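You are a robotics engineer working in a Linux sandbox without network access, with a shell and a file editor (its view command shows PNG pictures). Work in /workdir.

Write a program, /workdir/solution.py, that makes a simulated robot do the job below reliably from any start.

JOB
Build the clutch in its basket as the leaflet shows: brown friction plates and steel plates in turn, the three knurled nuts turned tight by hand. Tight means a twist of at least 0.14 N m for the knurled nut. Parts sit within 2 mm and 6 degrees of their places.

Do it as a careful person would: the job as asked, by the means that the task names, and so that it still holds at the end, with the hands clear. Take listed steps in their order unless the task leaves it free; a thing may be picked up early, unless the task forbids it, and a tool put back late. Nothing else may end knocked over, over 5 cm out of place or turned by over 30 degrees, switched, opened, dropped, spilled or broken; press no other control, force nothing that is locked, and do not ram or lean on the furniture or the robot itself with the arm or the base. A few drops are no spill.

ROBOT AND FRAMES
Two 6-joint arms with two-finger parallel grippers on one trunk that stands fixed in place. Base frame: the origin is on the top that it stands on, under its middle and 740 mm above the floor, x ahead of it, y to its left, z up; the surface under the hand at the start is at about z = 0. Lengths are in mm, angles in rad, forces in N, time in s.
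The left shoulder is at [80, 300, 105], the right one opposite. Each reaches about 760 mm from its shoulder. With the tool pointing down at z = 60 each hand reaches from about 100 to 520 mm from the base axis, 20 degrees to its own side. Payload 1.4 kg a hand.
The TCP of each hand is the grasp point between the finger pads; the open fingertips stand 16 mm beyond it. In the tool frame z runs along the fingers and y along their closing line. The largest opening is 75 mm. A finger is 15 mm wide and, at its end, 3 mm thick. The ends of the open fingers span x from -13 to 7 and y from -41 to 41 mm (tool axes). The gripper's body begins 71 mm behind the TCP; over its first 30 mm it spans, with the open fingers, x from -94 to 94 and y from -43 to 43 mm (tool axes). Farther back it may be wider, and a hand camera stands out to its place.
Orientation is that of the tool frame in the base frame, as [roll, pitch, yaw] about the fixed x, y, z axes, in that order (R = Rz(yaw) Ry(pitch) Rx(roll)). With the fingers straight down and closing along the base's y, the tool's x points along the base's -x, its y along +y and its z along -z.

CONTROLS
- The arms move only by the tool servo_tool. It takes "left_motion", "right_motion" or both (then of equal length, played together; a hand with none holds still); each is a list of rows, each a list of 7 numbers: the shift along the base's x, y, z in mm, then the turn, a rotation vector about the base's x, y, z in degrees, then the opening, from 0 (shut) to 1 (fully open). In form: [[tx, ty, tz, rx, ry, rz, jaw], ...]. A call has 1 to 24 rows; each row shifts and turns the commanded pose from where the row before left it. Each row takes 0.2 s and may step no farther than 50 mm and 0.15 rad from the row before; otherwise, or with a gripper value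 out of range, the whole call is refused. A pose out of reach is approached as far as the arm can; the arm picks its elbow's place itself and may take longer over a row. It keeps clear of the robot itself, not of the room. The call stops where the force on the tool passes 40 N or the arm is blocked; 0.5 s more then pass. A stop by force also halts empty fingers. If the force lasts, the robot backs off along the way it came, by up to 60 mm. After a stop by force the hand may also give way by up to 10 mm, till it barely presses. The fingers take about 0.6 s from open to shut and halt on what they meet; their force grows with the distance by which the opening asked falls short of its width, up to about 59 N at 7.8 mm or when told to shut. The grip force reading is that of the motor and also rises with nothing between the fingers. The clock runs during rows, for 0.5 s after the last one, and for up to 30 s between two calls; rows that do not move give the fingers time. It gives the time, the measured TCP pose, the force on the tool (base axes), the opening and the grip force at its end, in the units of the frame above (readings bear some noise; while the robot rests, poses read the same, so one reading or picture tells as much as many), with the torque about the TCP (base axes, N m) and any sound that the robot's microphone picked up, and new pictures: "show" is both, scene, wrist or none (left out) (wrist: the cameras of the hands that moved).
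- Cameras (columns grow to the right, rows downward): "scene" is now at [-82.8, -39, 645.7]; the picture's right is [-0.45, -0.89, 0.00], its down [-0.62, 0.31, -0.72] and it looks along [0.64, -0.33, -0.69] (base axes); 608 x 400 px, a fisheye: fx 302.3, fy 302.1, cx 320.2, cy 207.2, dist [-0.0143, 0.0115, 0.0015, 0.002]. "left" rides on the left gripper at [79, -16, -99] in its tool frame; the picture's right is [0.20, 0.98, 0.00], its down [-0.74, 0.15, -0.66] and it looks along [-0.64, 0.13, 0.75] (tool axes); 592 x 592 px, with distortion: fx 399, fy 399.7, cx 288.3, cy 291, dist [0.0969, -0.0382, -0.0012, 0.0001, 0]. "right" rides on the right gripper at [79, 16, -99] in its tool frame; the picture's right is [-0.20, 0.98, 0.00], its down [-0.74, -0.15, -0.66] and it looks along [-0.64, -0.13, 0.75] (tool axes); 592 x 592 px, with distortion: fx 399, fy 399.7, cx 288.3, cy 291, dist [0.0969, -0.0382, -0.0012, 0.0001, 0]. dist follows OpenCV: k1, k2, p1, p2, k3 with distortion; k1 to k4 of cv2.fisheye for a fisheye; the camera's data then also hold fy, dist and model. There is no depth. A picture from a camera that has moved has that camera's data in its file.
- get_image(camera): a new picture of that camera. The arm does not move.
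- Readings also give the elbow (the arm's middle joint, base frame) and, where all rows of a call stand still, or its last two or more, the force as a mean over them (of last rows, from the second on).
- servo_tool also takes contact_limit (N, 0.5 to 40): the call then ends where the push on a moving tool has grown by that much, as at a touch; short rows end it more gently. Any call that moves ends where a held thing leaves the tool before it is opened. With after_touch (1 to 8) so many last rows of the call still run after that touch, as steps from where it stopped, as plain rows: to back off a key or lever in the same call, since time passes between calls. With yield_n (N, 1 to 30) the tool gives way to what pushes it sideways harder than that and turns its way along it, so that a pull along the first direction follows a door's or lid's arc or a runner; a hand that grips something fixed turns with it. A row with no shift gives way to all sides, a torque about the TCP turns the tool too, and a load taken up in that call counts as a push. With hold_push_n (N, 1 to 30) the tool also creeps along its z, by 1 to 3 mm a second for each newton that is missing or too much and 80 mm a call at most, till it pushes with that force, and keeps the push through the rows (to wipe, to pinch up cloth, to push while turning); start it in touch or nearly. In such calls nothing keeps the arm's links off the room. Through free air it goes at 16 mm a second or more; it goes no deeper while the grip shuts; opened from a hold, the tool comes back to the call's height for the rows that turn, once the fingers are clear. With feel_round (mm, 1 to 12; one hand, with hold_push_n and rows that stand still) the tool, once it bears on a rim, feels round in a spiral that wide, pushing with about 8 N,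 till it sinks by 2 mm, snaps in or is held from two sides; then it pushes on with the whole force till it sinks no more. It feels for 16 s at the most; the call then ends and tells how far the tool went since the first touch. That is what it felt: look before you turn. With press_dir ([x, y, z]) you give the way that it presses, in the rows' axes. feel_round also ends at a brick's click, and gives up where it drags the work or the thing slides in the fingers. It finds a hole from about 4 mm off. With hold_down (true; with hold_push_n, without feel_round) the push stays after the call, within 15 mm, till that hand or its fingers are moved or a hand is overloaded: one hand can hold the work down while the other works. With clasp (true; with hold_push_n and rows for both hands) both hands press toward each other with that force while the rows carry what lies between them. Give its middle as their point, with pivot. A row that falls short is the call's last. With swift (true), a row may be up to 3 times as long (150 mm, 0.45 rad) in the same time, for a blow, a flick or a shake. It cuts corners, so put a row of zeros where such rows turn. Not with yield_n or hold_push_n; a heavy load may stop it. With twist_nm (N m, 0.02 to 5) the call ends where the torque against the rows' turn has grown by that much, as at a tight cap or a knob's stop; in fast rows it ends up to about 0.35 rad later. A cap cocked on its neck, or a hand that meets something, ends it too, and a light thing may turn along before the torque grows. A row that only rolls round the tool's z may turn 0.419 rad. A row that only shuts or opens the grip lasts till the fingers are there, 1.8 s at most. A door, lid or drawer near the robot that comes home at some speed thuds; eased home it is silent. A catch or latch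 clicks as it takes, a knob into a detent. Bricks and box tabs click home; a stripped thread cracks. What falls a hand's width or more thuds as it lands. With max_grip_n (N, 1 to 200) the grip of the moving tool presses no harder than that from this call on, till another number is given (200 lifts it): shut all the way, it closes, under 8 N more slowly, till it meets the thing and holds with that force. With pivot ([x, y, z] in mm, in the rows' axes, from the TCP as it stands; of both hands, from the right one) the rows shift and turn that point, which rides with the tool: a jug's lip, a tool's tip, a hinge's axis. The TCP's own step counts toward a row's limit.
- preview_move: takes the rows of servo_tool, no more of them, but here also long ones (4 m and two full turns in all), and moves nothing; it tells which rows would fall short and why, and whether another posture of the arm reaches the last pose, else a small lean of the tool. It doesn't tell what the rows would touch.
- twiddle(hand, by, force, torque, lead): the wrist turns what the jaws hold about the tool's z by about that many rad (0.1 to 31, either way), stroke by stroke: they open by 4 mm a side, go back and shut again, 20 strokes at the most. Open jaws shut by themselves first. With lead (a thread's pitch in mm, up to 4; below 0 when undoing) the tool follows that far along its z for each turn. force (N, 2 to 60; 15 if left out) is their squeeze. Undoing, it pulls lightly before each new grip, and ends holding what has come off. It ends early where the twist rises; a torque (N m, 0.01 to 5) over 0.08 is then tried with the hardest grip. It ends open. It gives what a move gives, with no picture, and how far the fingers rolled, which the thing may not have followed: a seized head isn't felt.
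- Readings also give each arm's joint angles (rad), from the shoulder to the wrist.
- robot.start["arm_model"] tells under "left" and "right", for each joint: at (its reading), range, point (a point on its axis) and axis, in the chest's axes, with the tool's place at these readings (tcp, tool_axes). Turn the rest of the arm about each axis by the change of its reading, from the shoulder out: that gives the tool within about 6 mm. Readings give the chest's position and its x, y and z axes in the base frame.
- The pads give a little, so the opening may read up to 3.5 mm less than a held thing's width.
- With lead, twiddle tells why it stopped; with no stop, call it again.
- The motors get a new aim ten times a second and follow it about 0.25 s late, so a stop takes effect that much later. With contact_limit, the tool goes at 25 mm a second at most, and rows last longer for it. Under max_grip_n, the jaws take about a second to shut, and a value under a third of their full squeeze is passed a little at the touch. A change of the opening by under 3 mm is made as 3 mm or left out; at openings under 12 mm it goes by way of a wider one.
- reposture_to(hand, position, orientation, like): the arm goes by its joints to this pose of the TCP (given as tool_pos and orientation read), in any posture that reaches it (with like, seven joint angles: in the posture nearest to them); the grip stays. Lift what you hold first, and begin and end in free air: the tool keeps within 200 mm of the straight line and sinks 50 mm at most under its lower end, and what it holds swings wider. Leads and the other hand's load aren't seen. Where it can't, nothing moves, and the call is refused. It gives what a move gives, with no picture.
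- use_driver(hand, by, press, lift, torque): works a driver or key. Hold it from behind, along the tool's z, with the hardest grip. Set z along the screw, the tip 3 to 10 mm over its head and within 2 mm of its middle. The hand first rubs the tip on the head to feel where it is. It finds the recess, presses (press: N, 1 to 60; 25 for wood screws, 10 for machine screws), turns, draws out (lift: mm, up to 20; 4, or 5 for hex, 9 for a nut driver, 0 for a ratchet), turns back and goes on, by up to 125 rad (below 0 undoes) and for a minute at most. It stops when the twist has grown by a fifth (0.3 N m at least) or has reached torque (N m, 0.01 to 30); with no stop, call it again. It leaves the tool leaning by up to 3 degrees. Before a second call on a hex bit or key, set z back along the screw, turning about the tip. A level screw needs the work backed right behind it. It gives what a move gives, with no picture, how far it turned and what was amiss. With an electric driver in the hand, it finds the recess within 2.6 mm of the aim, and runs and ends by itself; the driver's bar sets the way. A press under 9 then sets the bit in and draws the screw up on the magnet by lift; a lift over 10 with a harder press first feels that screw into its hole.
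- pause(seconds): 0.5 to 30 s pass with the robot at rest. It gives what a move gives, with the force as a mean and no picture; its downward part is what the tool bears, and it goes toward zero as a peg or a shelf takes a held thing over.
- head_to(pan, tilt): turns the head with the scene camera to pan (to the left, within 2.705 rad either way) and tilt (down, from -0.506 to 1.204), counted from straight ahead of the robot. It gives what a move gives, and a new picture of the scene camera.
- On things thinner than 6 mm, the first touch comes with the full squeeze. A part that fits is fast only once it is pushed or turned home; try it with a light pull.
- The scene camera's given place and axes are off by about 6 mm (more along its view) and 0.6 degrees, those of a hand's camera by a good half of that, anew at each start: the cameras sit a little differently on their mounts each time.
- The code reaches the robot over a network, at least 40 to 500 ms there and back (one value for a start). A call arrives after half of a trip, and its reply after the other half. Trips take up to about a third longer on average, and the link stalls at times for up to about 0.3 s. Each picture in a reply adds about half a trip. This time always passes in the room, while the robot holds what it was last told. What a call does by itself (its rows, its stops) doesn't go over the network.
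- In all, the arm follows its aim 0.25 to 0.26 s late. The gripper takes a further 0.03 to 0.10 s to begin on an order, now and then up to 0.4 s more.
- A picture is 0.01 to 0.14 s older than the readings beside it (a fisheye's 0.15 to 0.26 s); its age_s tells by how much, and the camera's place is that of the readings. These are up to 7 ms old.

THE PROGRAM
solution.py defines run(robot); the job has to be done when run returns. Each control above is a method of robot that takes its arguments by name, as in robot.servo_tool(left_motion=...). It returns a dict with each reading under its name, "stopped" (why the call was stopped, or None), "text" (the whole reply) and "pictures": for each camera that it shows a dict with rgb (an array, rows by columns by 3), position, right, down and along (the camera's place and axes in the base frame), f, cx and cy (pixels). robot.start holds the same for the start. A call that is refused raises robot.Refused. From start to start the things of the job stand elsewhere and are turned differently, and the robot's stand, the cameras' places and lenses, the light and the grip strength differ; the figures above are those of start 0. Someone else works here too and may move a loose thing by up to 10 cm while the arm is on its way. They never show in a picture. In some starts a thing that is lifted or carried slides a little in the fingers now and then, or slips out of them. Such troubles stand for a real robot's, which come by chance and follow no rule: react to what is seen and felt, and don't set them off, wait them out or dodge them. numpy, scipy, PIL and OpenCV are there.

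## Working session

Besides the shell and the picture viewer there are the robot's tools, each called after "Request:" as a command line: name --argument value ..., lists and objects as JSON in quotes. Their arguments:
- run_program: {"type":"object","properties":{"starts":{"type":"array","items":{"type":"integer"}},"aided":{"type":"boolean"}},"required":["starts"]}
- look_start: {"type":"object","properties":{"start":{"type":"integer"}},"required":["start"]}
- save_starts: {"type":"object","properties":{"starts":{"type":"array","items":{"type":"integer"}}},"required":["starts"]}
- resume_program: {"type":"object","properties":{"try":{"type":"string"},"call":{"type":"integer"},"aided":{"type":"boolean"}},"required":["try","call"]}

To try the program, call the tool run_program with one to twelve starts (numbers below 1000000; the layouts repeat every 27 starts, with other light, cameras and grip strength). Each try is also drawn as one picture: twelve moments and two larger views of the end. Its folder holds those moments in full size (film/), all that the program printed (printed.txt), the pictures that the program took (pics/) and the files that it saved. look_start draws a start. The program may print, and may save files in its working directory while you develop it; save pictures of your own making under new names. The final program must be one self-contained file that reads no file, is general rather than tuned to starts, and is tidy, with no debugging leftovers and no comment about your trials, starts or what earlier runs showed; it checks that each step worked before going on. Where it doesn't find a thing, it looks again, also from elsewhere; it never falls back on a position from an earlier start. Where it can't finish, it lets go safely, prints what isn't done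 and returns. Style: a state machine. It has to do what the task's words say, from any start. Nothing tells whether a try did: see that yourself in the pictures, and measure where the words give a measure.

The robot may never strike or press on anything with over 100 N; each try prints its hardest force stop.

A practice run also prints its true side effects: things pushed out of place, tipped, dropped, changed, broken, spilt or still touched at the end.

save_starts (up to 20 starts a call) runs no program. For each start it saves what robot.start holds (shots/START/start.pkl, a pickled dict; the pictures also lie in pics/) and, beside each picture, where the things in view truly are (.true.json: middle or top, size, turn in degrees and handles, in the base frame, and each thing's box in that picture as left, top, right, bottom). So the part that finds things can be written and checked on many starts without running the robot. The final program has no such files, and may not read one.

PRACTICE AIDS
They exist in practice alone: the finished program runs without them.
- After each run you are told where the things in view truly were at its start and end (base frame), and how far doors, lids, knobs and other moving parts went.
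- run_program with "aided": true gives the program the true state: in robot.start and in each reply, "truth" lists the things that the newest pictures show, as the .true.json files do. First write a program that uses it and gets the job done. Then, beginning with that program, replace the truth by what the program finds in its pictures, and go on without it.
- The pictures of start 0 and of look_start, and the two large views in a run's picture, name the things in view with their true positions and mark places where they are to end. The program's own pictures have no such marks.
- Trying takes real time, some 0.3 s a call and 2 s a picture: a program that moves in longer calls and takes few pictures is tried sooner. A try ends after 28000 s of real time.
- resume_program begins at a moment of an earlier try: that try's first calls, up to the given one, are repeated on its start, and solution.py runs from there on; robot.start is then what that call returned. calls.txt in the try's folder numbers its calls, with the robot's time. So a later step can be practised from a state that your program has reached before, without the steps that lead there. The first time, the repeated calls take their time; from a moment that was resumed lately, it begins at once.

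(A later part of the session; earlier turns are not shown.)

```bash
cd /workdir; cat src/h_job.py
```

```text
# ---------------------------------------------------------------- the job

@dataclass
class Step:
    """One part's place in the clutch. The heights are those of the part's underside."""
    kind: Kind
    at: np.ndarray
    floor: float                # where it rests in the end
    rim: float                  # where it first meets something
    release: tuple              # the lowest and the highest at which it may be let go

    def pose(self, basket, height=None):
        return basket @ pose(None, (*self.at[:2], (height or self.floor) + self.kind.half))

    def goal(self, basket):
        low, high = self.release
        return Goal(self.pose(basket, low), self.rim - low, STUD_TOP + 12 - low, high - low, seat=True)


def leaflet_steps():
    middle, steps, z = np.zeros(2), [], STACK_FLOOR
    for kind in [FRICTION, STEEL] * 3 + [FRICTION]:
        steps.append(Step(kind, middle, z, 62, (59.5, 65)))
        z += 2 * kind.half
    steps.append(Step(PRESSURE, middle, z, STUD_TOP, (z, z + 12)))
    steps.append(Step(BEARING, middle, z + 15, z + 20, (z + 15, z + 18.5)))
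    steps.append(Step(PIN, middle, z + 16, z + 25, (z + 16, z + 21)))
    steps += [Step(SPRING, post, z + 6, STUD_TOP, (z + 6, z + 20)) for post in POSTS]
    steps += [Step(RETAINER, post, z + 34, STUD_TOP, (z + 34, z + 39)) for post in POSTS]
    steps += [Step(NUT, post, z + 38.3, STUD_TOP, (STUD_TOP - 1.7,) * 2) for post in POSTS]
    return steps


PARKED = np.array([-1.7, 0.05, 1.5, 1.45, pi / 2, 0.0])
DETOUR = 30.0                   # what it costs to put a part down and take it anew
ASIDE = (0, 0, 0.9, -0.9, 0, 1.6, -1.6)   # shifts to try in turn where a small part doesn't go in
PRESS = 5.0                     # how far the soft arm is sent into a part that it draws along
PATIENCE = 50                   # how many setbacks a step may take
TIGHT = 0.14                    # N m
HARDEST = 200                   # the grip force that stands for no limit
NUT_FREE = 36.0                 # the opening at which the fingers turn freely round a nut


class Job:
    """The state machine. Each state does its part and returns the next state, or None at the end."""

    def __init__(self, robot):
        self.robot, self.world = robot, World(robot)
        self.todo = leaflet_steps()
        self.arm = self.world.right
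        self.part = self.plan = self.stroke = None
        self.outlooks, self.rounds, self.setbacks = {}, 0, 0

    def run(self):
        state = self.prepare
        while state and self.setbacks < PATIENCE:
            try:
                state = state()
            except (Trouble, self.robot.Refused) as trouble:
                print('Trouble:', trouble)
                state, self.setbacks = self.recover, self.setbacks + 1
                if self.part:
                    self.part.tries += 1
        with suppress(Trouble, self.robot.Refused):
            self.finish()
        left = [step.kind for step in self.todo]
        if left:
            print('Not done:', ', '.join('%d x %s' % (left.count(kind), kind.name) for kind in dict.fromkeys(left)))

    # -- moves that the states share

    def travel(self, arm, q):
        world = self.world
        load = (world.load.kind, world.held) if world.load else None
        arm.follow(Space(world.solids(arm)).route(arm, q, load))
        if arm.cut_short:
            if 'would meet' in arm.cut_short:
                arm.refused += [arm.q] + [q] * bool(apart(q, arm.q) < 120)
            raise Trouble('the %s arm did not get through: %s' % (arm.hand, arm.cut_short))

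    def rise(self, arm, height):
        """Lifts the hand straight out of its work."""
        q = arm.angles(arm.aim)
        arm.follow([raised(arm, q, h) for h in np.linspace(0, height, 4)[1:]], step=14)

    def engage(self, arm):
        """Parks the other arm, and lets this one learn its errors on the basket if it hasn't yet."""
        for other in self.world.arms:
            if other is not arm and norm(other.q - PARKED) > 0.3:
                self.travel(other, PARKED)
        self.arm = arm
        if arm.calibrated:
            return
        for distance, rolls in ((330, (0, 40, -40)), (250, (70, 45)), (250, (-70, -45)), (380, (20, -20))):
            if (distance < 350 or not arm.calibrated) and self.turn_to(arm, 40 * UP, [distance], rolls):
                self.world.look(arm)
        if not arm.calibrated:
            raise Trouble('the %s hand does not see the basket' % arm.hand)

    def turn_to(self, arm, p, distances, rolls):
        """Brings a hand's camera to where it sees p; tells whether there is such a place."""
        space, arm.jaw = Space(self.world.solids(arm)), OPEN
        for q in islice(viewpoints(arm, space, p, distances, rolls, 15 if arm.calibrated else 35), 2):
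            with suppress(NoWay):
                self.travel(arm, q)
                return True
        return False

    def scan(self, arm, least=3):
        """Looks at the largest stretch of bench that has not been seen; tells whether there was one."""
        world, arm.jaw = self.world, OPEN
        wanted = ~world.seen & world.likely(self.rounds)
        if arm not in self.outlooks:
            self.outlooks[arm] = outlooks(arm, Space(world.solids(arm)), CELLS[wanted], self.rounds)
        choices = self.outlooks[arm]
        gains = [covered(arm, q, CELLS[wanted]).sum() for q in choices]
        if not choices or max(gains) < least:
            return False
        best = np.argmax([gain / (1 + 0.3 * norm(q - arm.q)) for gain, q in zip(gains, choices)])
        self.engage(arm)
        with suppress(NoWay):
            self.travel(arm, choices.pop(best))
            world.perceive(arm)
        return True

    def miss(self, part, radius):
        """A part is not where it was thought to be, and has to be looked for."""
        self.world.forget(part, radius)
        self.outlooks, self.setbacks = {}, self.setbacks + 1
        return self.choose

    def sight(self):
        """Looks at the part in the hand and at what lies under it."""
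        view = self.world.look(self.arm)
        if not self.holding() or not self.world.weigh(view, self.arm):
            raise Trouble('the %s is not in the fingers as it should be' % self.part.kind.name)
        return view

    def holding(self):
        return -5 < self.arm.width - self.plan.grip.width < 4

    # -- planning

    def goals(self, arm, part):
        """Where a part may go next."""
        world, step = self.world, self.todo[0]
        due = part.kind is step.kind and not any(p is not part and in_clutch(p) for p in world.loose())
        goals = [step.goal(world.fixture.basket)] if due and (arm is world.right or part.kind is not NUT) else []
        goals += world.spots(arm, part, np.eye(3), DETOUR * (1 + part.moves) * due)
        if part.kind in SMALL and 40 < tilt(part.T) < (140 if part.kind.either_way else 181):
            for heading in (pi, pi / 2, -pi / 2):
                goals += world.spots(arm, part, rz(heading) @ ry(pi / 2), DETOUR * (3 + part.moves))[:1]
        return goals

    def plan_for(self, part, *ignored):
        world, best = self.world, None
        for arm in world.arms:
            extra = 0 if arm is self.arm else 4
            bound = (best.cost if best else np.inf) - extra - 6 * (arm is world.left)
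            if bound > 0 and norm((part.p - arm.base())[:2]) < 760:
                plan = make_plan(arm, part, self.goals(arm, part), world.solids(arm, part, *ignored), bound)
                if plan:
                    plan.cost += extra + 6 * (arm is world.left)
                    best = plan
        return best

    def topmost(self, part):
        """The part that has to be moved first in order to get at this one."""
        passed = [part]
        while True:
            above = [p for p in self.world.loose() if p not in passed and lies_on(p, passed[-1])]
            if not above:
                return passed[-1]
            passed.append(max(above, key=lambda p: p.p[2]))

    # -- states

    def prepare(self):
        world = self.world
        world.find_bench()
        for arm in world.arms:
            if not world.find_mount(arm, self.robot.start['pictures'][arm.hand]):
                self.travel(arm, folded(0))
                world.find_mount(arm, arm.play([], 0, show='wrist')['pictures'][arm.hand])
        self.engage(world.right)
        return self.survey

    def survey(self):
        return self.survey if self.scan(self.world.right, 30) else self.choose

    def search(self):
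        """Looks on for a part that is missing; in the end all over again, from other sides and farther out."""
        world = self.world
        if not any(self.scan(arm) for arm in sorted(world.arms, key=lambda arm: arm is not self.arm)):
            self.rounds, self.outlooks, world.seen[:] = self.rounds + 1, {}, False
            world.ghosts = []
            if self.rounds > 5:
                print('No', self.todo[0].kind.name, 'is to be found')
                return None
        return self.choose

    def choose(self):
        world = self.world
        if not self.todo:
            return None
        parts = [p for p in world.loose() if in_clutch(p)] or world.loose(self.todo[0].kind)
        if not parts:
            return self.search

        def effort(part):
            reach = norm((part.p - world.right.base())[:2])
            return 200 * part.tries + 400 * (self.topmost(part) is not part) + abs(reach - 330) + 3 * tilt(part.T) % 540

        self.part = self.topmost(min(parts, key=effort))
        if self.part.tries >= 4:
            world.ghosts.append(self.part)
            return self.miss(self.part, 0)
        return self.inspect

    def inspect(self):
        """Looks at the part from near by, till the way to take it is settled."""
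        world, part, seen = self.world, self.part, []
        self.plan = self.plan_for(part) if part.sure > 1 else None
        while len(seen) < 6 and seen[-3:] != [False] * 3:
            if self.plan:
                arm, grip = self.plan.arm, self.plan.grip
                self.engage(arm)
                arm.jaw, q = grip.loose, arm.solve(self.plan.take @ inv(grip.held), -0.05)
                self.travel(arm, raised(arm, q, HOVER))
            else:
                arm = min(world.arms, key=lambda a: norm((part.p - a.base())[:2]) - 200 * (a is world.right))
                self.engage(arm)
                sides = np.roll([(0, 60, -60, 110, -110), (30, 90, 105, -20, -45), (-30, -90, -105, 20, 45)], -part.tries - len(seen), 0)
                if not any(self.turn_to(arm, part.p, (180, 205, 235, 300), rolls) for rolls in sides):
                    raise Trouble('the %s cannot be looked at' % part.kind.name)
            view, had_plan = world.perceive(arm), self.plan
            seen.append(part.view is view.given)
            if part not in world.parts:
                break
            seat = self.todo[0].pose(world.fixture.basket)
            if part.kind is NUT is self.todo[0].kind and part.tries < 3 and sits(part, seat, 7):
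                return self.run_down
            if part.kind is self.todo[0].kind and sits(part, seat):
                return self.check
            if self.topmost(part) is not part:
                return self.choose
            if had_plan and any(seen[-2:]) and renew(self.plan, part, world.solids(arm, part)):
                return self.grasp
            self.plan = self.plan_for(part) if seen[-1] else None
            if seen[-1] and not self.plan and not had_plan:
                return self.make_room
        if part in world.parts and any(seen):
            raise Trouble('the %s does not show well enough' % part.kind.name)
        return self.miss(part, 150)

    def make_room(self):
        """Where the fingers can't get at a part, moves a neighbour aside or draws the part itself away."""
        part = self.part
        gaps = {p: norm((p.p - part.p)[:2]) - p.kind.radius - part.kind.radius for p in self.world.loose() if p is not part}
        near = sorted((p for p in gaps if gaps[p] < 60 and p.moves < 2), key=gaps.get)
        for k, other in enumerate(near):
            if (part.tries > 1 or self.plan_for(part, *near[:k + 1])) and self.plan_for(self.topmost(other)):
                self.part = self.topmost(other)
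                part.tries += 1
                return self.inspect
        return self.rake

    def rake(self):
        """Draws a part toward the nearer arm with the fingertips."""
        world, part = self.world, self.part
        arm = min(world.arms, key=lambda a: norm((part.p - a.base())[:2]))
        ends = None if in_clutch(part) else raking(arm, part, world.solids(arm, part))
        if not ends:
            raise Trouble('there is no way to take the %s' % part.kind.name)
        self.engage(arm)
        q, arm.jaw = arm.solve(ends[0], -0.05), 0.0
        self.travel(arm, raised(arm, q, HOVER))
        arm.follow([raised(arm, q, 14)], step=12)
        arm.settle(arm.tool(raised(arm, q, 14)), 2, 3, 2)
        arm.follow([raised(arm, q, -PRESS)], step=6)
        arm.glide(lifted(ends[1], -PRESS), step=6)
        self.rise(arm, HOVER)
        part.T, part.sure, self.setbacks = ends[1] @ inv(ends[0]) @ part.T, 0.0, self.setbacks + 1
        world.seen[norm((CELLS - part.p)[:, :2], axis=1) < 150], self.outlooks = False, {}
        return self.inspect

    def grasp(self):
        world, arm, part, grip = self.world, self.arm, self.part, self.plan.grip
        tool = self.plan.take @ inv(grip.held)
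        q = arm.solve(tool, -0.05)
        part.barred.append(tool)
        top = apply(part.T, part.kind.shape.skin(2))[:, 2].max() - apply(tool, 16 * UP)[2]
        above = raised(arm, q, np.clip(top, 0, 20) + 6)
        arm.follow([above], step=13)
        arm.settle(arm.tool(above), 1.5, 3, 2)
        arm.follow([raised(arm, q, h) for h in (4, -1 - grip.sink)], step=7)
        if not arm.cut_short:
            arm.settle(lifted(tool, -grip.sink), 2, 1, 2)
        if arm.cut_short or norm(gap(tool, arm.tool())[:3]) > 3.5:
            raise Trouble('the fingers did not get round the %s' % part.kind.name)
        arm.grip(grip.squeeze, max_grip_n=HARDEST)
        if not self.holding():
            arm.grip(grip.loose)
            raise Trouble('the fingers missed the %s' % part.kind.name)
        world.load, world.held = part, grip.held.copy()
        world.held[::2, 3] = (inv(arm.tool()) @ self.plan.take)[::2, 3]
        self.rise(arm, max(HOVER, STUD_TOP + 15 - part.p[2] + part.kind.half) if in_clutch(part) else HOVER)
        self.sight()
        part.barred = []
        return self.carry

    def carry(self):
        """Brings the part over the best place for it, as it lies in the fingers."""
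        world, arm, part, plan = self.world, self.arm, self.part, self.plan
        plan.grip = Grip(world.held, plan.grip.width, plan.grip.loose)
        options = []
        for goal in self.goals(arm, part) + world.spots(arm, part, DOWN @ world.held[:3, :3], 7 * DETOUR):
            cost = goal.cost + slant_cost(part.kind, plan.grip, goal) + 100 * (goal.seat and part.balked)
            if cost < min([option[0] for option in options] + [np.inf]):
                more, put = best_put(arm, part.kind, plan.grip, goal, Space(world.solids(arm), goal.T[:3, 3]))
                options.append((cost + more, goal, put))
        cost, plan.goal, plan.put = min(options + [(np.inf, None, None)], key=lambda option: option[0])
        if cost == np.inf:
            raise Trouble('there is no place for the %s' % part.kind.name)
        height = plan.goal.hover - (plan.put - plan.goal.T)[2, 3]
        self.travel(arm, raised(arm, arm.solve(plan.put @ inv(world.held)), height))
        return self.insert if plan.goal.seat else self.put_down

    def put_down(self):
        world, arm, part, put = self.world, self.arm, self.part, self.plan.put
        if not self.holding():
            raise Trouble('the %s has left the fingers' % part.kind.name)
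        world.weigh(world.look(arm), arm)
        q = arm.solve(put @ inv(world.held), -0.05)
        if q is None:
            raise Trouble('the %s has slid in the fingers' % part.kind.name)
        arm.follow([raised(arm, q, h) for h in (28, 12, 4, -3)], step=10)
        self.let_go(HOVER)
        part.T, part.sure, part.moves, part.tries, part.balked = put, 1.1, part.moves + 1, 0, False
        self.setbacks += 1
        world.perceive(arm)
        return self.choose

    def let_go(self, height):
        self.arm.grip(self.plan.grip.loose)
        self.world.load = None
        self.rise(self.arm, height)

    def insert(self):
        """Lines the part up by sight just over its place, and lowers it till it is in."""
        world, arm, part, plan = self.world, self.arm, self.part, self.plan
        above = max(plan.goal.entry - (plan.put - plan.goal.T)[2, 3], 0) + 3
        put, dropped = inv(world.fixture.basket) @ plan.put, part.kind in (FRICTION, STEEL)

        def tool(height):
            T = lifted(world.fixture.basket @ put, height) @ inv(world.held)
            return pose(None, aside * T[:3, 0] * [1, 1, 0]) @ T

        self.sight()
        if norm(gap(plan.grip.held, world.held) / [4, 4, 4, 0.12, 0.12, 0.12]) > 1:
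            raise Trouble('the %s has slid in the fingers' % part.kind.name)
        for aside in np.roll(ASIDE, -part.tries)[:5] * (part.kind in SMALL):
            arm.glide(tool(above + 5), tool(above))
            self.sight()
            arm.glide(tool(above - 1), tool(above - 3), tool(-1.5 if dropped else -3), step=5)
            if dropped and not self.holding():
                break
            self.sight()
            off = gap(tool(0) @ world.held, part.T)
            if off[2] < (3.5 if part.kind in PLATES else np.clip(plan.goal.entry / 3, 2, 4)) and norm(off[:2]) < (1.3 if part.kind is NUT else 1.8):
                break
            self.rise(arm, above + 10 - off[2])
        else:
            part.balked = True
            raise Trouble('the %s does not go into its place' % part.kind.name)
        if part.kind is NUT:
            return self.start_thread
        self.let_go(STUD_TOP + 12 - self.todo[0].release[0] - (part.kind.half if part.kind in SMALL else 0))
        return self.check

    def start_thread(self):
        """Turns the nut onto its thread with the grip that has brought it, and tries it with a light pull."""
        world, arm, part = self.world, self.arm, self.part
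        arm.play(screwing(arm, arm.tool(arm.angles(arm.aim)) @ world.held, world.held), 0, twist_nm=0.2)
        tool, nut = arm.tool(), arm.tool() @ world.held
        arm.glide(lifted(tool, 8), step=4)
        self.sight()
        if part.p[2] - NUT.half > STUD_TOP + 1:
            part.balked = part.tries > 3
            raise Trouble('the nut has not taken its thread')
        arm.glide(tool)
        part.T = nut
        arm.grip(NUT_FREE)
        world.load = None
        self.rise(arm, 10)
        return self.run_down

    def stroke_path(self, height, step):
        return self.stroke.path(self.todo[0].pose(self.world.fixture.basket, height)[:3, 3], step)

    def wind_back(self, height, force=None):
        """Turns the open fingers back round the nut for a new stroke, and shuts them on it if a force is given."""
        arm, path = self.arm, self.stroke_path(height, 0.28)
        arm.play([q for q in path[::-1] if q[5] < arm.q[5] - 0.05] or path[:1], swift=True)
        if force:
            arm.grip(0, max_grip_n=force)
            if abs(arm.width - 2 * NUT.radius) > 4:
                arm.grip(NUT_FREE, max_grip_n=HARDEST)
                raise Trouble('the fingers missed the nut')

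    def spin(self, height):
        """Gives the nut a light, quick stroke; tells how far it has gone down, and whether it has met something."""
        arm = self.arm
        self.wind_back(height, 18)
        roll = arm.q[5]
        arm.play(self.stroke_path(height, 0.3)[1:], 0, swift=True, twist_nm=0.08)
        stopped, turned = arm.cut_short, arm.q[5] - roll
        arm.grip(NUT_FREE, max_grip_n=HARDEST)
        if stopped and 'torque' not in stopped:
            raise Trouble('the nut could not be turned')
        return PITCH * turned / (2 * pi), bool(stopped)

    def twists(self, height, force=None):
        """Makes a stroke in short steps, and gives the twist at the wrist after each."""
        self.wind_back(height, force)
        for q in self.stroke_path(height, 0.15)[1:]:
            self.arm.play([q], 0)
            if self.arm.cut_short:
                self.arm.grip(NUT_FREE)
                raise Trouble('the nut could not be turned')
            yield self.arm.twist

    def nut_height(self, height):
        """Sees how high the nut, thought to be at a height, stands on its stud."""
        world, part, step = self.world, self.part, self.todo[0]
        part.T = step.pose(world.fixture.basket, height)
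        view = world.look(self.arm)
        fit = refit(view, part, spread(1, 2, 0.7, 1))
        part.T = view.ranged(fit.T, part.p, spread(0.3, 3, 0, 0))
        if fit.score < 0.33 or not sits(part, step.pose(world.fixture.basket), 8):
            raise Trouble('the nut is not to be seen on its stud')
        return part.p[2] - NUT.half

    def run_down(self):
        """Turns the nut down with light, long strokes till it meets its retainer."""
        world, arm, step = self.world, self.world.right, self.todo[0]
        height = self.part.p[2] - NUT.half
        self.engage(arm)
        self.stroke, arm.jaw = Stroke(arm, step.pose(world.fixture.basket, height)[:3, 3]), NUT_FREE
        q = min(self.stroke_path(height, 0.1), key=lambda q: abs(q[5] - arm.q[5]))
        if norm(gap(arm.tool(q), arm.tool())[:2]) > 12:
            self.travel(arm, raised(arm, q, 25))
        arm.glide(lifted(arm.tool(q), 6), arm.tool(q))
        height, idle = self.nut_height(height), 0
        while idle < 3:
            gone, stopped = 0.0, False
            for _ in range(8):
                if not stopped and gone < np.clip(height - step.floor + 0.5, 1, 2.6):
                    down, stopped = self.spin(height - gone)
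                    gone += down
            before, height = height, self.nut_height(height - gone)
            if height < step.floor + 1.5 and (stopped or before - height < 0.4):
                return self.tighten
            idle += before - height < 0.4
        raise Trouble('the nut does not run down its stud')

    def tighten(self):
        """Turns the nut on with the hardest grip, till the fingers slip on it with well over the twist that is asked."""
        height, borne, tight = self.part.p[2] - NUT.half, [], False
        friction = np.mean(list(islice(self.twists(height), 8)))
        while not tight and len(borne) < 100:
            for twist in self.twists(height, HARDEST):
                borne.append(twist - friction)
                tight = len(borne) >= 12 and np.mean(borne[-8:]) > 1.25 * TIGHT
                if tight:
                    break
            self.arm.grip(NUT_FREE)
        if not tight:
            raise Trouble('the nut does not get tight')
        self.rise(self.arm, 25)
        return self.done

    def check(self):
        """Sees whether the part sits in its place; if not, it counts as loose again."""
        world, arm, part, step = self.world, self.arm, self.part, self.todo[0]
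        seen = []
        for rolls in (None, (0, 30, -30), (70, -70, 45, -45)):
            part.T = step.pose(world.fixture.basket)
            if rolls and not self.turn_to(arm, part.p, [190], rolls):
                continue
            view = world.look(arm)
            seat = step.pose(world.fixture.basket)
            world.seated(view, part, seat)
            if part.score > FOUND and sits(part, seat):
                if part.kind is NUT:
                    print('Not done: a nut is on its stud, but has not been felt to be tight')
                return self.done
            seen.append((part.score, part.T))
        part.score, part.T = max(seen, key=lambda s: s[0])
        if part.score < FOUND:
            self.miss(part, 250)
        raise Trouble('the %s does not sit in its place' % part.kind.name)

    def done(self):
        self.part.built, self.part, self.setbacks = True, None, 0
        self.todo.pop(0)
        return self.choose

    def recover(self):
        """Gets the hand clear. A part that is still in it goes on its way; one that has left it is looked for."""
        world, arm = self.world, self.arm
        if not world.furniture or arm.mount is None:
            return self.prepare
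        part, tool = world.load, arm.tool()
        over_basket, holds = norm(tool[:2, 3]) < 75, part and self.holding()
        lowest = (tool @ world.held)[2, 3] - part.kind.half if holds else tool[2, 3] - 16
        if lowest < (STUD_TOP + 8 if over_basket else 35):
            self.rise(arm, STUD_TOP + 14 - lowest if over_basket else HOVER)
        if not part:
            return self.choose
        if holds and self.holding():
            part.balked |= not world.weigh(world.look(arm), arm)
            return self.carry
        world.load, part.T = None, tool @ world.held
        if over_basket and part.kind is self.todo[0].kind and part.kind is not NUT:
            return self.check
        self.miss(part, 250)
        return self.survey

    def finish(self):
        """Puts down what is still held, and takes the hand away."""
        world, arm = self.world, self.arm
        if world.load:
            world.load.balked = True
            with suppress(Trouble, self.robot.Refused):
                self.carry()
            skin, floor = apply(arm.tool() @ world.held, world.load.kind.shape.skin(2)), world.floor(world.load)
            under = floor[cKDTree(skin[:, :2]).query(floor[:, :2])[0] < 4, 2]
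            with suppress(Trouble, self.robot.Refused):
                arm.glide(lifted(arm.tool(), max(under, default=0) - skin[:, 2].min()))
            self.let_go(HOVER)
        if world.furniture:
            self.travel(arm, folded(arm.q[0]))


def run(robot):
    Job(robot).run()
```

```bash
cd /workdir; cat src/e_plan.py
```

```text
# ---------------------------------------------------------------- room to move

FINGER = finger_shape(0)
BODY = box((-94, 10), (-45, 45), (-71, -180))
CAMERA = np.array([79.0, 0, -99])
FLIP = pose(rx(pi))
SPANS = np.linspace(0, 1, 10)[:, None]
HOVER = 45.0
SIGHT = 440.0                   # how far a hand's camera makes out the parts


def camera_body(sign):
    axes = np.array([[-0.2 * sign, 0.98, 0], [-0.74, -0.15 * sign, -0.66], [-0.64, -0.13 * sign, 0.75]])
    return np.vstack([box((-20, 20), (-18, 22), (0, -24)) @ axes + CAMERA + [0, 16 * sign, 0],
                      box((8, 12), (-20, 20), (-90, -150))])


HAND_CORNERS = {sign: [BODY, camera_body(sign)] for sign in (1, -1)}
HAND_FACES = {sign: [faces(c) for c in corners] for sign, corners in HAND_CORNERS.items()}


def outside(hulls, P):
    """How far each point lies outside the nearest of some convex hulls."""
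    return np.min([(planes[:, :3] @ P.T + planes[:, 3:]).max(0) for planes in hulls], axis=0)


def finger_room(P, narrow, wide):
    """How far each point (tool frame) is from the fingers as they go from one opening to another."""
    y = np.abs(P[:, 1]) - narrow / 2
    y = np.where(y < 1.4, y, np.maximum(y - (wide - narrow) / 2, 1.4))
    return outside(FINGER.blocks[:3], np.c_[P[:, 0], y, P[:, 2]])


def meets_itself(arm, q):
    """Whether the arm is at the end of a joint's range, or its hand too near its own foot, upper arm or trunk."""
    joints, T = arm.chain(q)
    if np.any(q < LOWEST - 0.01) or np.any(q > HIGHEST + 0.01) or (joints[3] - arm.foot) @ rz(arm.sign * q[0])[:, 0] < 75:
        return True
    if any(apart(q, refused) < 35 for refused in arm.refused):
        return True
    if norm(joints[3, :2]) < 240:
        trunk = np.outer(joints[3, 2] - 150 + 200 * SPANS, UP)
        if norm(joints[3, :2]) < 115 or outside(HAND_FACES[arm.sign], apply(inv(T), trunk)).min() < 80:
            return True
    if norm((T[:3, 3] - arm.foot)[:2]) > 250:
        return False
    foot, upper_arm = (apply(inv(T), P) for P in (arm.foot - SPANS * 105 * UP, joints[0] + SPANS * (joints[1] - joints[0])))
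    body, camera = ([planes] for planes in HAND_FACES[arm.sign])
    gaps = (outside(body, np.vstack([foot, upper_arm])).min() - 65, outside(camera, foot).min() - 46,
            outside(camera, upper_arm).min() - 42, finger_room(foot, 60, 60).min() - 76)
    return min(gaps) < 0


class Space:
    """Points on all that an arm must keep clear of; they lie close together round the place of work."""

    def __init__(self, solids, work=None):
        clouds = []
        for shape, T in solids:
            centre, radius = shape.size()
            step, pad = (15, 7) if radius > 170 else (7, 1.5)
            P = apply(T, shape.skin(step))
            if work is not None and radius <= 170 and norm(apply(T, centre) - work) < radius + 70:
                fine = apply(T, shape.skin(2))
                fine = fine[(norm(fine - work, axis=1) < 70) & (fine[:, 2] > work[2] - 20)]
                clouds.append(np.c_[fine, np.zeros(len(fine))])
                P = P[norm(P - work, axis=1) > 66]
            clouds.append(np.c_[P, np.full(len(P), pad)])
        cloud = np.vstack(clouds)
        self.points, self.pads = cloud[cloud[:, 2] > 0.5, :3], cloud[cloud[:, 2] > 0.5, 3]
        self.tree = cKDTree(self.points)
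        self.tall = cKDTree(self.points[self.points[:, 2] > 60])

    def near(self, T, centre, radius):
        found = self.tree.query_ball_point(apply(T, centre), radius)
        return apply(inv(T), self.points[found]), self.pads[found]

    def room(self, arm, q, narrow, wide):
        return -50.0 if meets_itself(arm, q) else self.clearance(arm, q, narrow, wide)

    def clearance(self, arm, q, narrow, wide, load=None):
        """How near the arm comes to anything at the readings q, with its fingers between two openings."""
        T, joints = arm.tool(q), arm.joints(q)
        links = [a + SPANS * (b - a) for a, b in zip(joints, joints[1:])]
        rooms = [apply(T, np.vstack(HAND_CORNERS[arm.sign]))[:, 2].min() - 1,
                 apply(T, box((-5, 7), (-wide / 2 - 2.8, wide / 2 + 2.8), (16,)))[:, 2].min() + 2.5,
                 self.tall.query(np.vstack(links), distance_upper_bound=120)[0].min() - 50]
        P, pads = self.near(T, [-20, 0, -20], 105)
        if len(P):
            rooms.append((finger_room(P, narrow, wide) - pads).min())
        P, pads = self.near(T, [0, 0, -120], 150)
        if len(P):
            rooms.append((outside(HAND_FACES[arm.sign], P) - pads).min() - 3)
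        if load is not None:
            kind, held = load
            P, pads = self.near(T @ held, [0, 0, 0], kind.radius + 50)
            rooms.append((T @ held)[2, 3] - kind.half - kind.radius * sin(radians(tilt(T @ held))))
            rooms.append(norm((T @ held)[:3, 3] - arm.base()) - kind.radius - 55)
            if len(P):
                reach = kind.radius + (6.5 if kind is FRICTION else 0)
                rooms.append((np.maximum(norm(P[:, :2], axis=1) - reach, np.abs(P[:, 2]) - kind.half) - pads).min())
        return min(rooms)

    def clear(self, arm, q, p):
        """Whether the hand's camera has a free line of sight to p."""
        eye = (arm.tool(q) @ arm.mount)[:3, 3]
        line = eye + np.outer(np.linspace(0, 1 - 70 / norm(p - eye), 25), p - eye)
        return self.tree.query(line)[0].min() > 14

    def route(self, arm, goal, load=None):
        """Joint readings that lead from where the arm is to the goal, clear of everything."""
        def room(q):
            return self.clearance(arm, q, *sorted((arm.width, arm.width if load else arm.jaw)), load)

        def free(a, b):
            """Near its ends a route may be as cramped as they are."""
            for q in arm.between(a, b, 20):
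                need = min([margin] + [spare - 1.5 + 0.12 * apart(q, end) for end, spare in ends])
                if room(q) < need or (meets_itself(arm, q) and min(apart(q, start), apart(q, goal)) > 50):
                    return False
            return True

        start = arm.q
        ends = [(start, room(start)), (goal, room(goal))]
        ways = [[]] + [[raised(arm, start, h), raised(arm, goal, h)] for h in (30, 60, 100, 150)]
        ways += [[raised(arm, start, h), folded(start[0]), folded(goal[0]), raised(arm, goal, k)]
                 for h, k in product((60, 0), repeat=2)]
        for margin in (22, 9):
            for way in ways:
                if all(free(a, b) for a, b in zip([start] + way, way + [goal])):
                    return way + [goal]
            way = explore(start, goal, free)
            if way:
                return way
        raise NoWay('the %s arm finds no free way' % arm.hand)


def apart(a, b):
    """About how many millimetres lie between two postures."""
    return norm((a - b) * [400, 400, 300, 200, 200, 80], axis=-1)


def explore(start, goal, free):
    """Grows trees of free moves, of all joints or of a few, from both ends till they meet.

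    Gives the postures after the start, or None.
    """
    rng, trees = np.random.default_rng(1), ([[start]], [[goal]])
    for k in range(700):
        turn = rng.uniform(min(start[0], goal[0]) - 0.5, max(start[0], goal[0]) + 0.5)
        aim = folded(turn) + rng.normal(size=6) * [0, 0.45, 0.45, 0.25, 0.15, 0.9] + rng.uniform() * np.array([0, 0.7, -0.4, -0.3, 0, 0])
        tree, other = trees[k % 2], trees[1 - k % 2]
        way = min(tree, key=lambda w: apart(w[-1], aim))
        aim = np.where(rng.uniform(size=6) < rng.choice([0, 0.6]), way[-1] + 1e-6, aim)
        q = way[-1] + (aim - way[-1]) * min(1, rng.uniform(40, 200) / apart(aim, way[-1]))
        if not free(way[-1], q):
            continue
        tree.append(way + [q])
        back = min(other, key=lambda w: apart(w[-1], q))
        if free(q, back[-1]):
            way, short = (tree[-1] + back[::-1])[::-1 if k % 2 else 1], []
            while len(way) > 1:
                way = way[next((n for n in range(len(way) - 1, 1, -1) if free(way[0], way[n])), 1):]
                short.append(way[0])
            return short
    return None


def folded(turn):
    """Joint readings with the hand drawn in, high over the table."""
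    return np.array([turn, -0.55, 1.85, 1.42, pi / 2, 0.0])


def raised(arm, q, height):
    """Joint readings with the fingertips that much higher. Near full stretch the elbow keeps its bend, and the tool leans."""
    tool = arm.tool(q)
    straight = arm.solve(lifted(tool, height)) if q[2] > 0.85 else None
    if straight is not None:
        return straight
    tip = apply(tool, 14 * UP) - arm.base()
    lean = height / max(norm(tip[:2]) - 20, 150)
    return q + [0, -lean, 0, min(-lean * (tip[2] + height / 2) / 250, HIGHEST[3] - q[3]), 0, 0]


def viewpoints(arm, space, p, distances, rolls, margin):
    """Joint readings at which the hand's camera sees p in front of the fingers; the near and steep ones first."""
    sight = arm.mount[:3, :3] @ unit([0, -0.33, 1])
    options = []
    for pitch, roll, distance in product(range(-36, 61, 12), rolls, distances):
        R = arm.facing(p, pitch, roll)[:3, :3]
        cost = abs(pitch + 10) + abs(roll) / 5 + distance / 2 + 150 * max((R @ sight)[2] + 0.7, 0)
        options.append((cost, pose(R, p - R @ (arm.mount[:3, 3] + distance * sight))))
    for _, tool in sorted(options, key=lambda o: o[0]):
        q = arm.solve(tool, 0.08)
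        if q is not None and space.room(arm, q, OPEN, OPEN) > margin and space.clear(arm, q, p):
            yield q


def covered(arm, q, P):
    """Which points the hand's camera would see well at the readings q."""
    X = apply(inv(arm.tool(q) @ arm.mount), P)
    u, v = (X[:, :2] / np.maximum(X[:, 2:], 1)).T
    beside_fingers = (np.abs(u) < 0.6) & (v > -0.6) & (v < -0.12)
    return (norm(X, axis=1) < SIGHT - 60) & (beside_fingers | ((np.abs(u) < 0.24) & (np.abs(v) < 0.25)))


def outlooks(arm, space, cells, variant):
    """Joint readings that have stretches of the given cells in view; each variant views them in another way."""
    distance, rolls = ((290, (0, 45, -45, 100, -100)), (240, (50, -50, 105, -105)), (260, (-75, 75, 20)))[variant % 3]
    cells = cells[norm((cells - arm.base())[:, :2], axis=1) < 780]
    places = cells[np.unique(cells[:, :2] // 70, axis=0, return_index=True)[1]]
    return [q for p in places for q in islice(viewpoints(arm, space, p, [distance], rolls, 25), 1)]


# ---------------------------------------------------------------- grips

@dataclass(eq=False)
class Grip:
    held: np.ndarray            # the part's pose in the tool frame
    width: float                # the opening on the part
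    loose: float                # the opening that just frees it
    cost: float = 0.0
    sink: float = 0.5           # how much deeper the tool is sent; for a shallow bite, onto what bears the part

    @property
    def slant(self):
        """Degrees between the tool and the part's axis."""
        return 180 - tilt(self.held)

    @property
    def squeeze(self):
        return OPEN if self.loose < self.width else 0.0


def grips(kind):
    """The ways to hold a kind of part: round its waist, or a ring from inside or by its wall."""
    if kind.waist:
        turns = range(0, kind.fold, 10) if kind.fold else [0]
        spots = [(a, 0, 2 * kind.waist[0], 2 * kind.waist[0] + 9, 0) for a in turns]
    elif kind is FRICTION:
        spots = [(a, 0, 69, 61, 0) for a in range(0, 60, 10)] + [(0, y, 19, 28, 2) for y in (-48, 48)]
    else:
        spots = [(0, y, 16, 25, 0) for y in (-43, 43)]
    widest = 50 if kind in PLATES else 90 if kind.either_way else 175
    slants = [s for a in [0, 8, 15, 22, 30, 36, 41, 45, 49, 53, 60, 75, 90, 105, 120, 135, 150, 165] if a <= widest
              for s in {a, -a}]
    found = []
    for slant, (rank, bite), (turn, y, width, loose, cost) in product(slants, enumerate(kind.bites), spots):
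        if kind is FRICTION:
            if not y and abs(slant) > (0 if rank else 15):
                continue
            cost += rank * (0.5 if y else 7.5)
        R = ry(-radians(slant)) @ DOWN
        pad = np.array([0.5 + np.clip(4.2 * sin(radians(slant)), -3, 3), 0, 12.3])
        below = -((np.array([[-5, 0, 16], [7, 0, 16]]) - pad) @ R.T)[:, 2].min()
        height = kind.half - bite + below
        if abs(slant) > 55:
            height, pad = kind.waist[1] + 2 * rank, pad - [0, 0, 1]
        tool = pose(rz(radians(turn))) @ pose(R, np.array([0, y, height]) - R @ pad)
        if kind in PLATES:
            cost += 25 * max(0.45 - unit(apply(tool, CAMERA))[2], 0)
        found.append(Grip(inv(tool), width, loose, cost + 1.5 * rank, 2.0 if bite < 3.7 else 0.5))
    return found


GRIPS = {kind: grips(kind) for kind in PLATES + SMALL}


def likenesses(kind, T, toward):
    """The poses in which a part looks as it does at T. A round one's begin with the x axis level, or toward a bearing."""
    found = []
    for S in [T, T @ FLIP] if kind.either_way else [T]:
        if kind.either_way and S[2, 2] < -0.5:
            continue
        if not kind.fold:
            level = np.cross(UP, S[:3, 2]) if 8 < tilt(S) < 172 else np.cross(UP, toward)
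            local = S[:3, :3].T @ level
            S = S @ pose(rz(np.arctan2(local[1], local[0]) - pi / 2))
        found += [S @ pose(rz(radians(a))) for a in range(0, 360, kind.fold or 15)]
    return found


@dataclass
class Goal:
    """Where a part is to be let go."""
    T: np.ndarray
    entry: float = 0.0          # how much higher it first meets something
    hover: float = HOVER        # how much higher it is clear of everything
    fall: float = 0.0           # how much higher it may be let go
    cost: float = 0.0
    seat: bool = False          # its place in the clutch, not a spot on the table


@dataclass
class Plan:
    cost: float
    arm: Arm
    grip: Grip
    take: np.ndarray            # the part's pose as it is taken
    goal: Goal
    put: np.ndarray             # the part's pose as it is let go


def posture_cost(arm, q):
    near_limit = np.maximum(0.2 - np.minimum(q - LOWEST, HIGHEST - q), 0)
    return 0.5 * q[5] ** 2 + 2 * (q[4] - pi / 2) ** 2 + 40 * (near_limit ** 2).sum() + 50 * max(0.9 - q[2], 0) ** 2


def cramped(room):
    return np.inf if room < 0.3 else 0.6 * max(4 - room, 0) ** 2


def screwing(arm, nut, held, step=0.1, angle=4.2, margin=0.05):
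    """Joint readings, about step rad apart, that screw a held nut down from its pose by an angle, or as far as the arm can."""
    path, back = [], inv(held)
    for a in np.linspace(0, angle, round(angle / step) + 1):
        q = arm.solve(nut @ pose(rz(-a), (0, 0, -PITCH * a / (2 * pi))) @ back, margin)
        if q is None or (path and abs(q[5] - path[-1][5]) > 1):
            break
        path.append(q)
    return path


class Stroke:
    """The way in which an arm turns a nut farthest at a time: the grip, the turn to begin with and the angle."""

    def __init__(self, arm, p):
        def steps(held, turn):
            return len(screwing(arm, pose(turn, p), held, 0.15)) - 1

        options = product([g for g in GRIPS[NUT] if g.slant < 16 and not g.cost], map(rz, np.arange(0, 2 * pi, 0.15)))
        grip, self.turn = max(options, key=lambda o: steps(lifted(o[0].held, 1.5), o[1]) - o[0].slant / 4)
        self.arm, self.held = arm, lifted(grip.held, 1.5)
        self.angle = 0.15 * max(steps(self.held, self.turn), 0)

    def path(self, p, step):
        """The joint readings for a nut whose middle is at p."""
        path = screwing(self.arm, pose(self.turn, p), self.held, step, self.angle, -0.03)
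        if len(path) < 2:
            raise Trouble('the arm cannot turn the nut')
        return path


def best_put(arm, kind, grip, goal, space):
    """The cost and the pose of the best way to let a gripped part go at a goal."""
    options = []
    for T in likenesses(kind, goal.T, goal.T[:3, 3] - arm.base()):
        tool = T @ inv(grip.held)
        q = arm.solve(tool) if tool[2, 2] < -0.45 else None
        if q is not None and (not goal.seat or arm.solve(lifted(tool, goal.hover), 0.02) is not None):
            short = max(12 - len(screwing(arm, T, grip.held, 0.25)), 0) if goal.seat and kind is NUT else 0
            options.append((posture_cost(arm, q) + 0.3 * short ** 2, T))
    best = np.inf, None
    for cost, T in sorted(options, key=lambda o: o[0])[:10]:
        for fall in np.arange(0, goal.fall + 0.1, 1.5):
            q = arm.solve(lifted(T @ inv(grip.held), fall))
            if cost + 0.5 * fall >= best[0] or q is None:
                break
            room = space.room(arm, q, *sorted((grip.width, grip.loose))) + (1.5 if goal.fall else 0)
            if cost + 0.5 * fall + cramped(room) < best[0]:
                best = cost + 0.5 * fall + cramped(room), lifted(T, fall)
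    return best


def make_plan(arm, part, goals, solids, bound=np.inf):
    """The cheapest way for an arm to bring a part to one of the goals, if one is cheaper than bound."""
    kind, here = part.kind, Space(solids, part.p)
    poses = likenesses(kind, part.T, part.p - arm.base())
    own = kind.shape.skin(2)
    options = []
    for grip in GRIPS[kind]:
        least = grip.cost + min(goal.cost + slant_cost(kind, grip, goal) for goal in goals)
        for T in poses if least < bound else []:
            tool = T @ inv(grip.held)
            q = arm.solve(tool, 0.02) if tool[2, 2] < -0.5 and abs(tool[2, 1]) < 0.5 else None
            if q is not None and all(norm(gap(tool, bad) / [4, 4, 2, .2, .2, .2]) > 1 for bad in part.barred):
                cost = posture_cost(arm, q) + 5 * (1 + tool[2, 2]) + 12 * tool[2, 1] ** 2
                options.append((least + cost, grip.cost + cost, grip, T, q))
    best, puts, spaces = None, {}, {}
    for least, cost, grip, T, q in sorted(options, key=lambda o: o[0]):
        if least >= bound:
            break
        if puts.get(grip, (0,))[0] + cost >= bound:
            continue
        if kind in PLATES and finger_room(apply(grip.held, own), grip.loose, grip.loose).min() < 1.5:
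            puts[grip] = np.inf, None, None
            continue
        openings = sorted((grip.width, grip.loose))
        cost += cramped(here.room(arm, q, *openings))
        if cost >= bound or min(here.room(arm, raised(arm, q, h), *openings) for h in (12, 28, HOVER)) < 0.3:
            continue
        if grip not in puts:
            puts[grip] = np.inf, None, None
            for k, goal in enumerate(goals):
                extra = goal.cost + slant_cost(kind, grip, goal)
                if extra < min(puts[grip][0], bound):
                    if k not in spaces:
                        spaces[k] = Space(solids, goal.T[:3, 3])
                    put_cost, put = best_put(arm, kind, grip, goal, spaces[k])
                    if put_cost + extra < puts[grip][0]:
                        puts[grip] = put_cost + extra, goal, put
        if cost + puts[grip][0] < bound:
            bound = cost + puts[grip][0]
            best = Plan(bound, arm, grip, T, *puts[grip][1:])
    return best


def slant_cost(kind, grip, goal):
    """Parts go into the clutch best with the tool along their axis; a nut has to be turned that way."""
    if not goal.seat:
        return grip.slant / 40 if tilt(goal.T) < 45 else 0
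    if grip.slant > (16 if kind is NUT else 42):
        return np.inf
    return grip.slant / (1 if kind is NUT else 10 if kind in (FRICTION, STEEL) else 4)


def renew(plan, part, solids):
    """Fits a plan to where its part has been seen since; tells whether the plan still holds."""
    arm, grip = plan.arm, plan.grip
    take = min(likenesses(part.kind, part.T, part.p - arm.base()), key=lambda T: norm(gap(plan.take, T)[3:]))
    if not part.kind.fold:
        take = pose(swing(plan.take[:3, 2], take[:3, 2]) @ plan.take[:3, :3], part.p)
    q, d = arm.solve(take @ inv(grip.held), 0.0), gap(plan.take, take)
    if q is None or norm(d[:3]) > 14 or norm(d[3:]) > radians(12):
        return False
    plan.take, space = take, Space(solids, part.p)
    return min(space.room(arm, raised(arm, q, h), *sorted((grip.width, grip.loose))) for h in (0, 12, 28)) > 0


def raking(arm, part, solids):
    """Tool poses that set the shut fingertips down behind a part's top and draw it toward the arm, or None."""
    space, skin = Space(solids, part.p), apply(part.T, part.kind.shape.skin(2))
    inward, riding = (arm.base() - part.p) * [1, 1, 0], skin + UP * (16 if part.kind in PLATES else 3.5)
    options = []
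    for angle in radians(np.arange(-60, 61, 15)):
        way = rz(angle) @ unit(inward)
        gaps = np.array([space.tree.query(riding + s * way)[0].min() for s in range(0, 140, 5)])
        free = 5 * np.argmax(np.r_[gaps < min(2.5, gaps[0] - 0.5), True]) - 12
        lengths = {min(length, free) for length in (130, 80, 45, 20) if free > 10}
        for share, pitch, roll, beyond, length in product((1, 0.5, 0), (44, 50, 56, 62), (90, -90), (10, 6, 2, -3), lengths):
            gain = min(length * cos(angle), max(norm(inward) - 590, 30))
            cost = 50 * abs(angle) * (1.3 - share) + 5 * (10 - beyond) + abs(pitch - 52) + length / 20 - 0.7 * gain
            options.append((cost, share * angle, pitch, roll, beyond, length * way))
    for _, turn, pitch, roll, beyond, way in sorted(options, key=lambda o: o[0]):
        R, out, slope = rz(turn) @ arm.facing(part.p, pitch, roll)[:3, :3], rz(turn) @ -unit(inward), np.tan(radians(80 - pitch))
        ahead, beside = (skin - part.p) @ out, (skin - part.p) @ np.cross(UP, out)
        edge = skin[np.argmax(np.where((ahead < 20) & (np.abs(beside) < 4), skin[:, 2] + slope * ahead, -99))]
        tip = edge + beyond * out - np.clip(slope * beyond, 0, edge[2]) * UP
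        touch = pose(R, tip - R @ [-2, -2.8 * np.sign(R[2, 1]), 16])
        path = [arm.solve(pose(None, share * way) @ touch, 0.0) for share in np.linspace(0, 1, 7)]
        if all(q is not None and space.room(arm, q, 0, 0) > 2 for q in path):
            return touch, pose(None, way) @ touch
    return None
```

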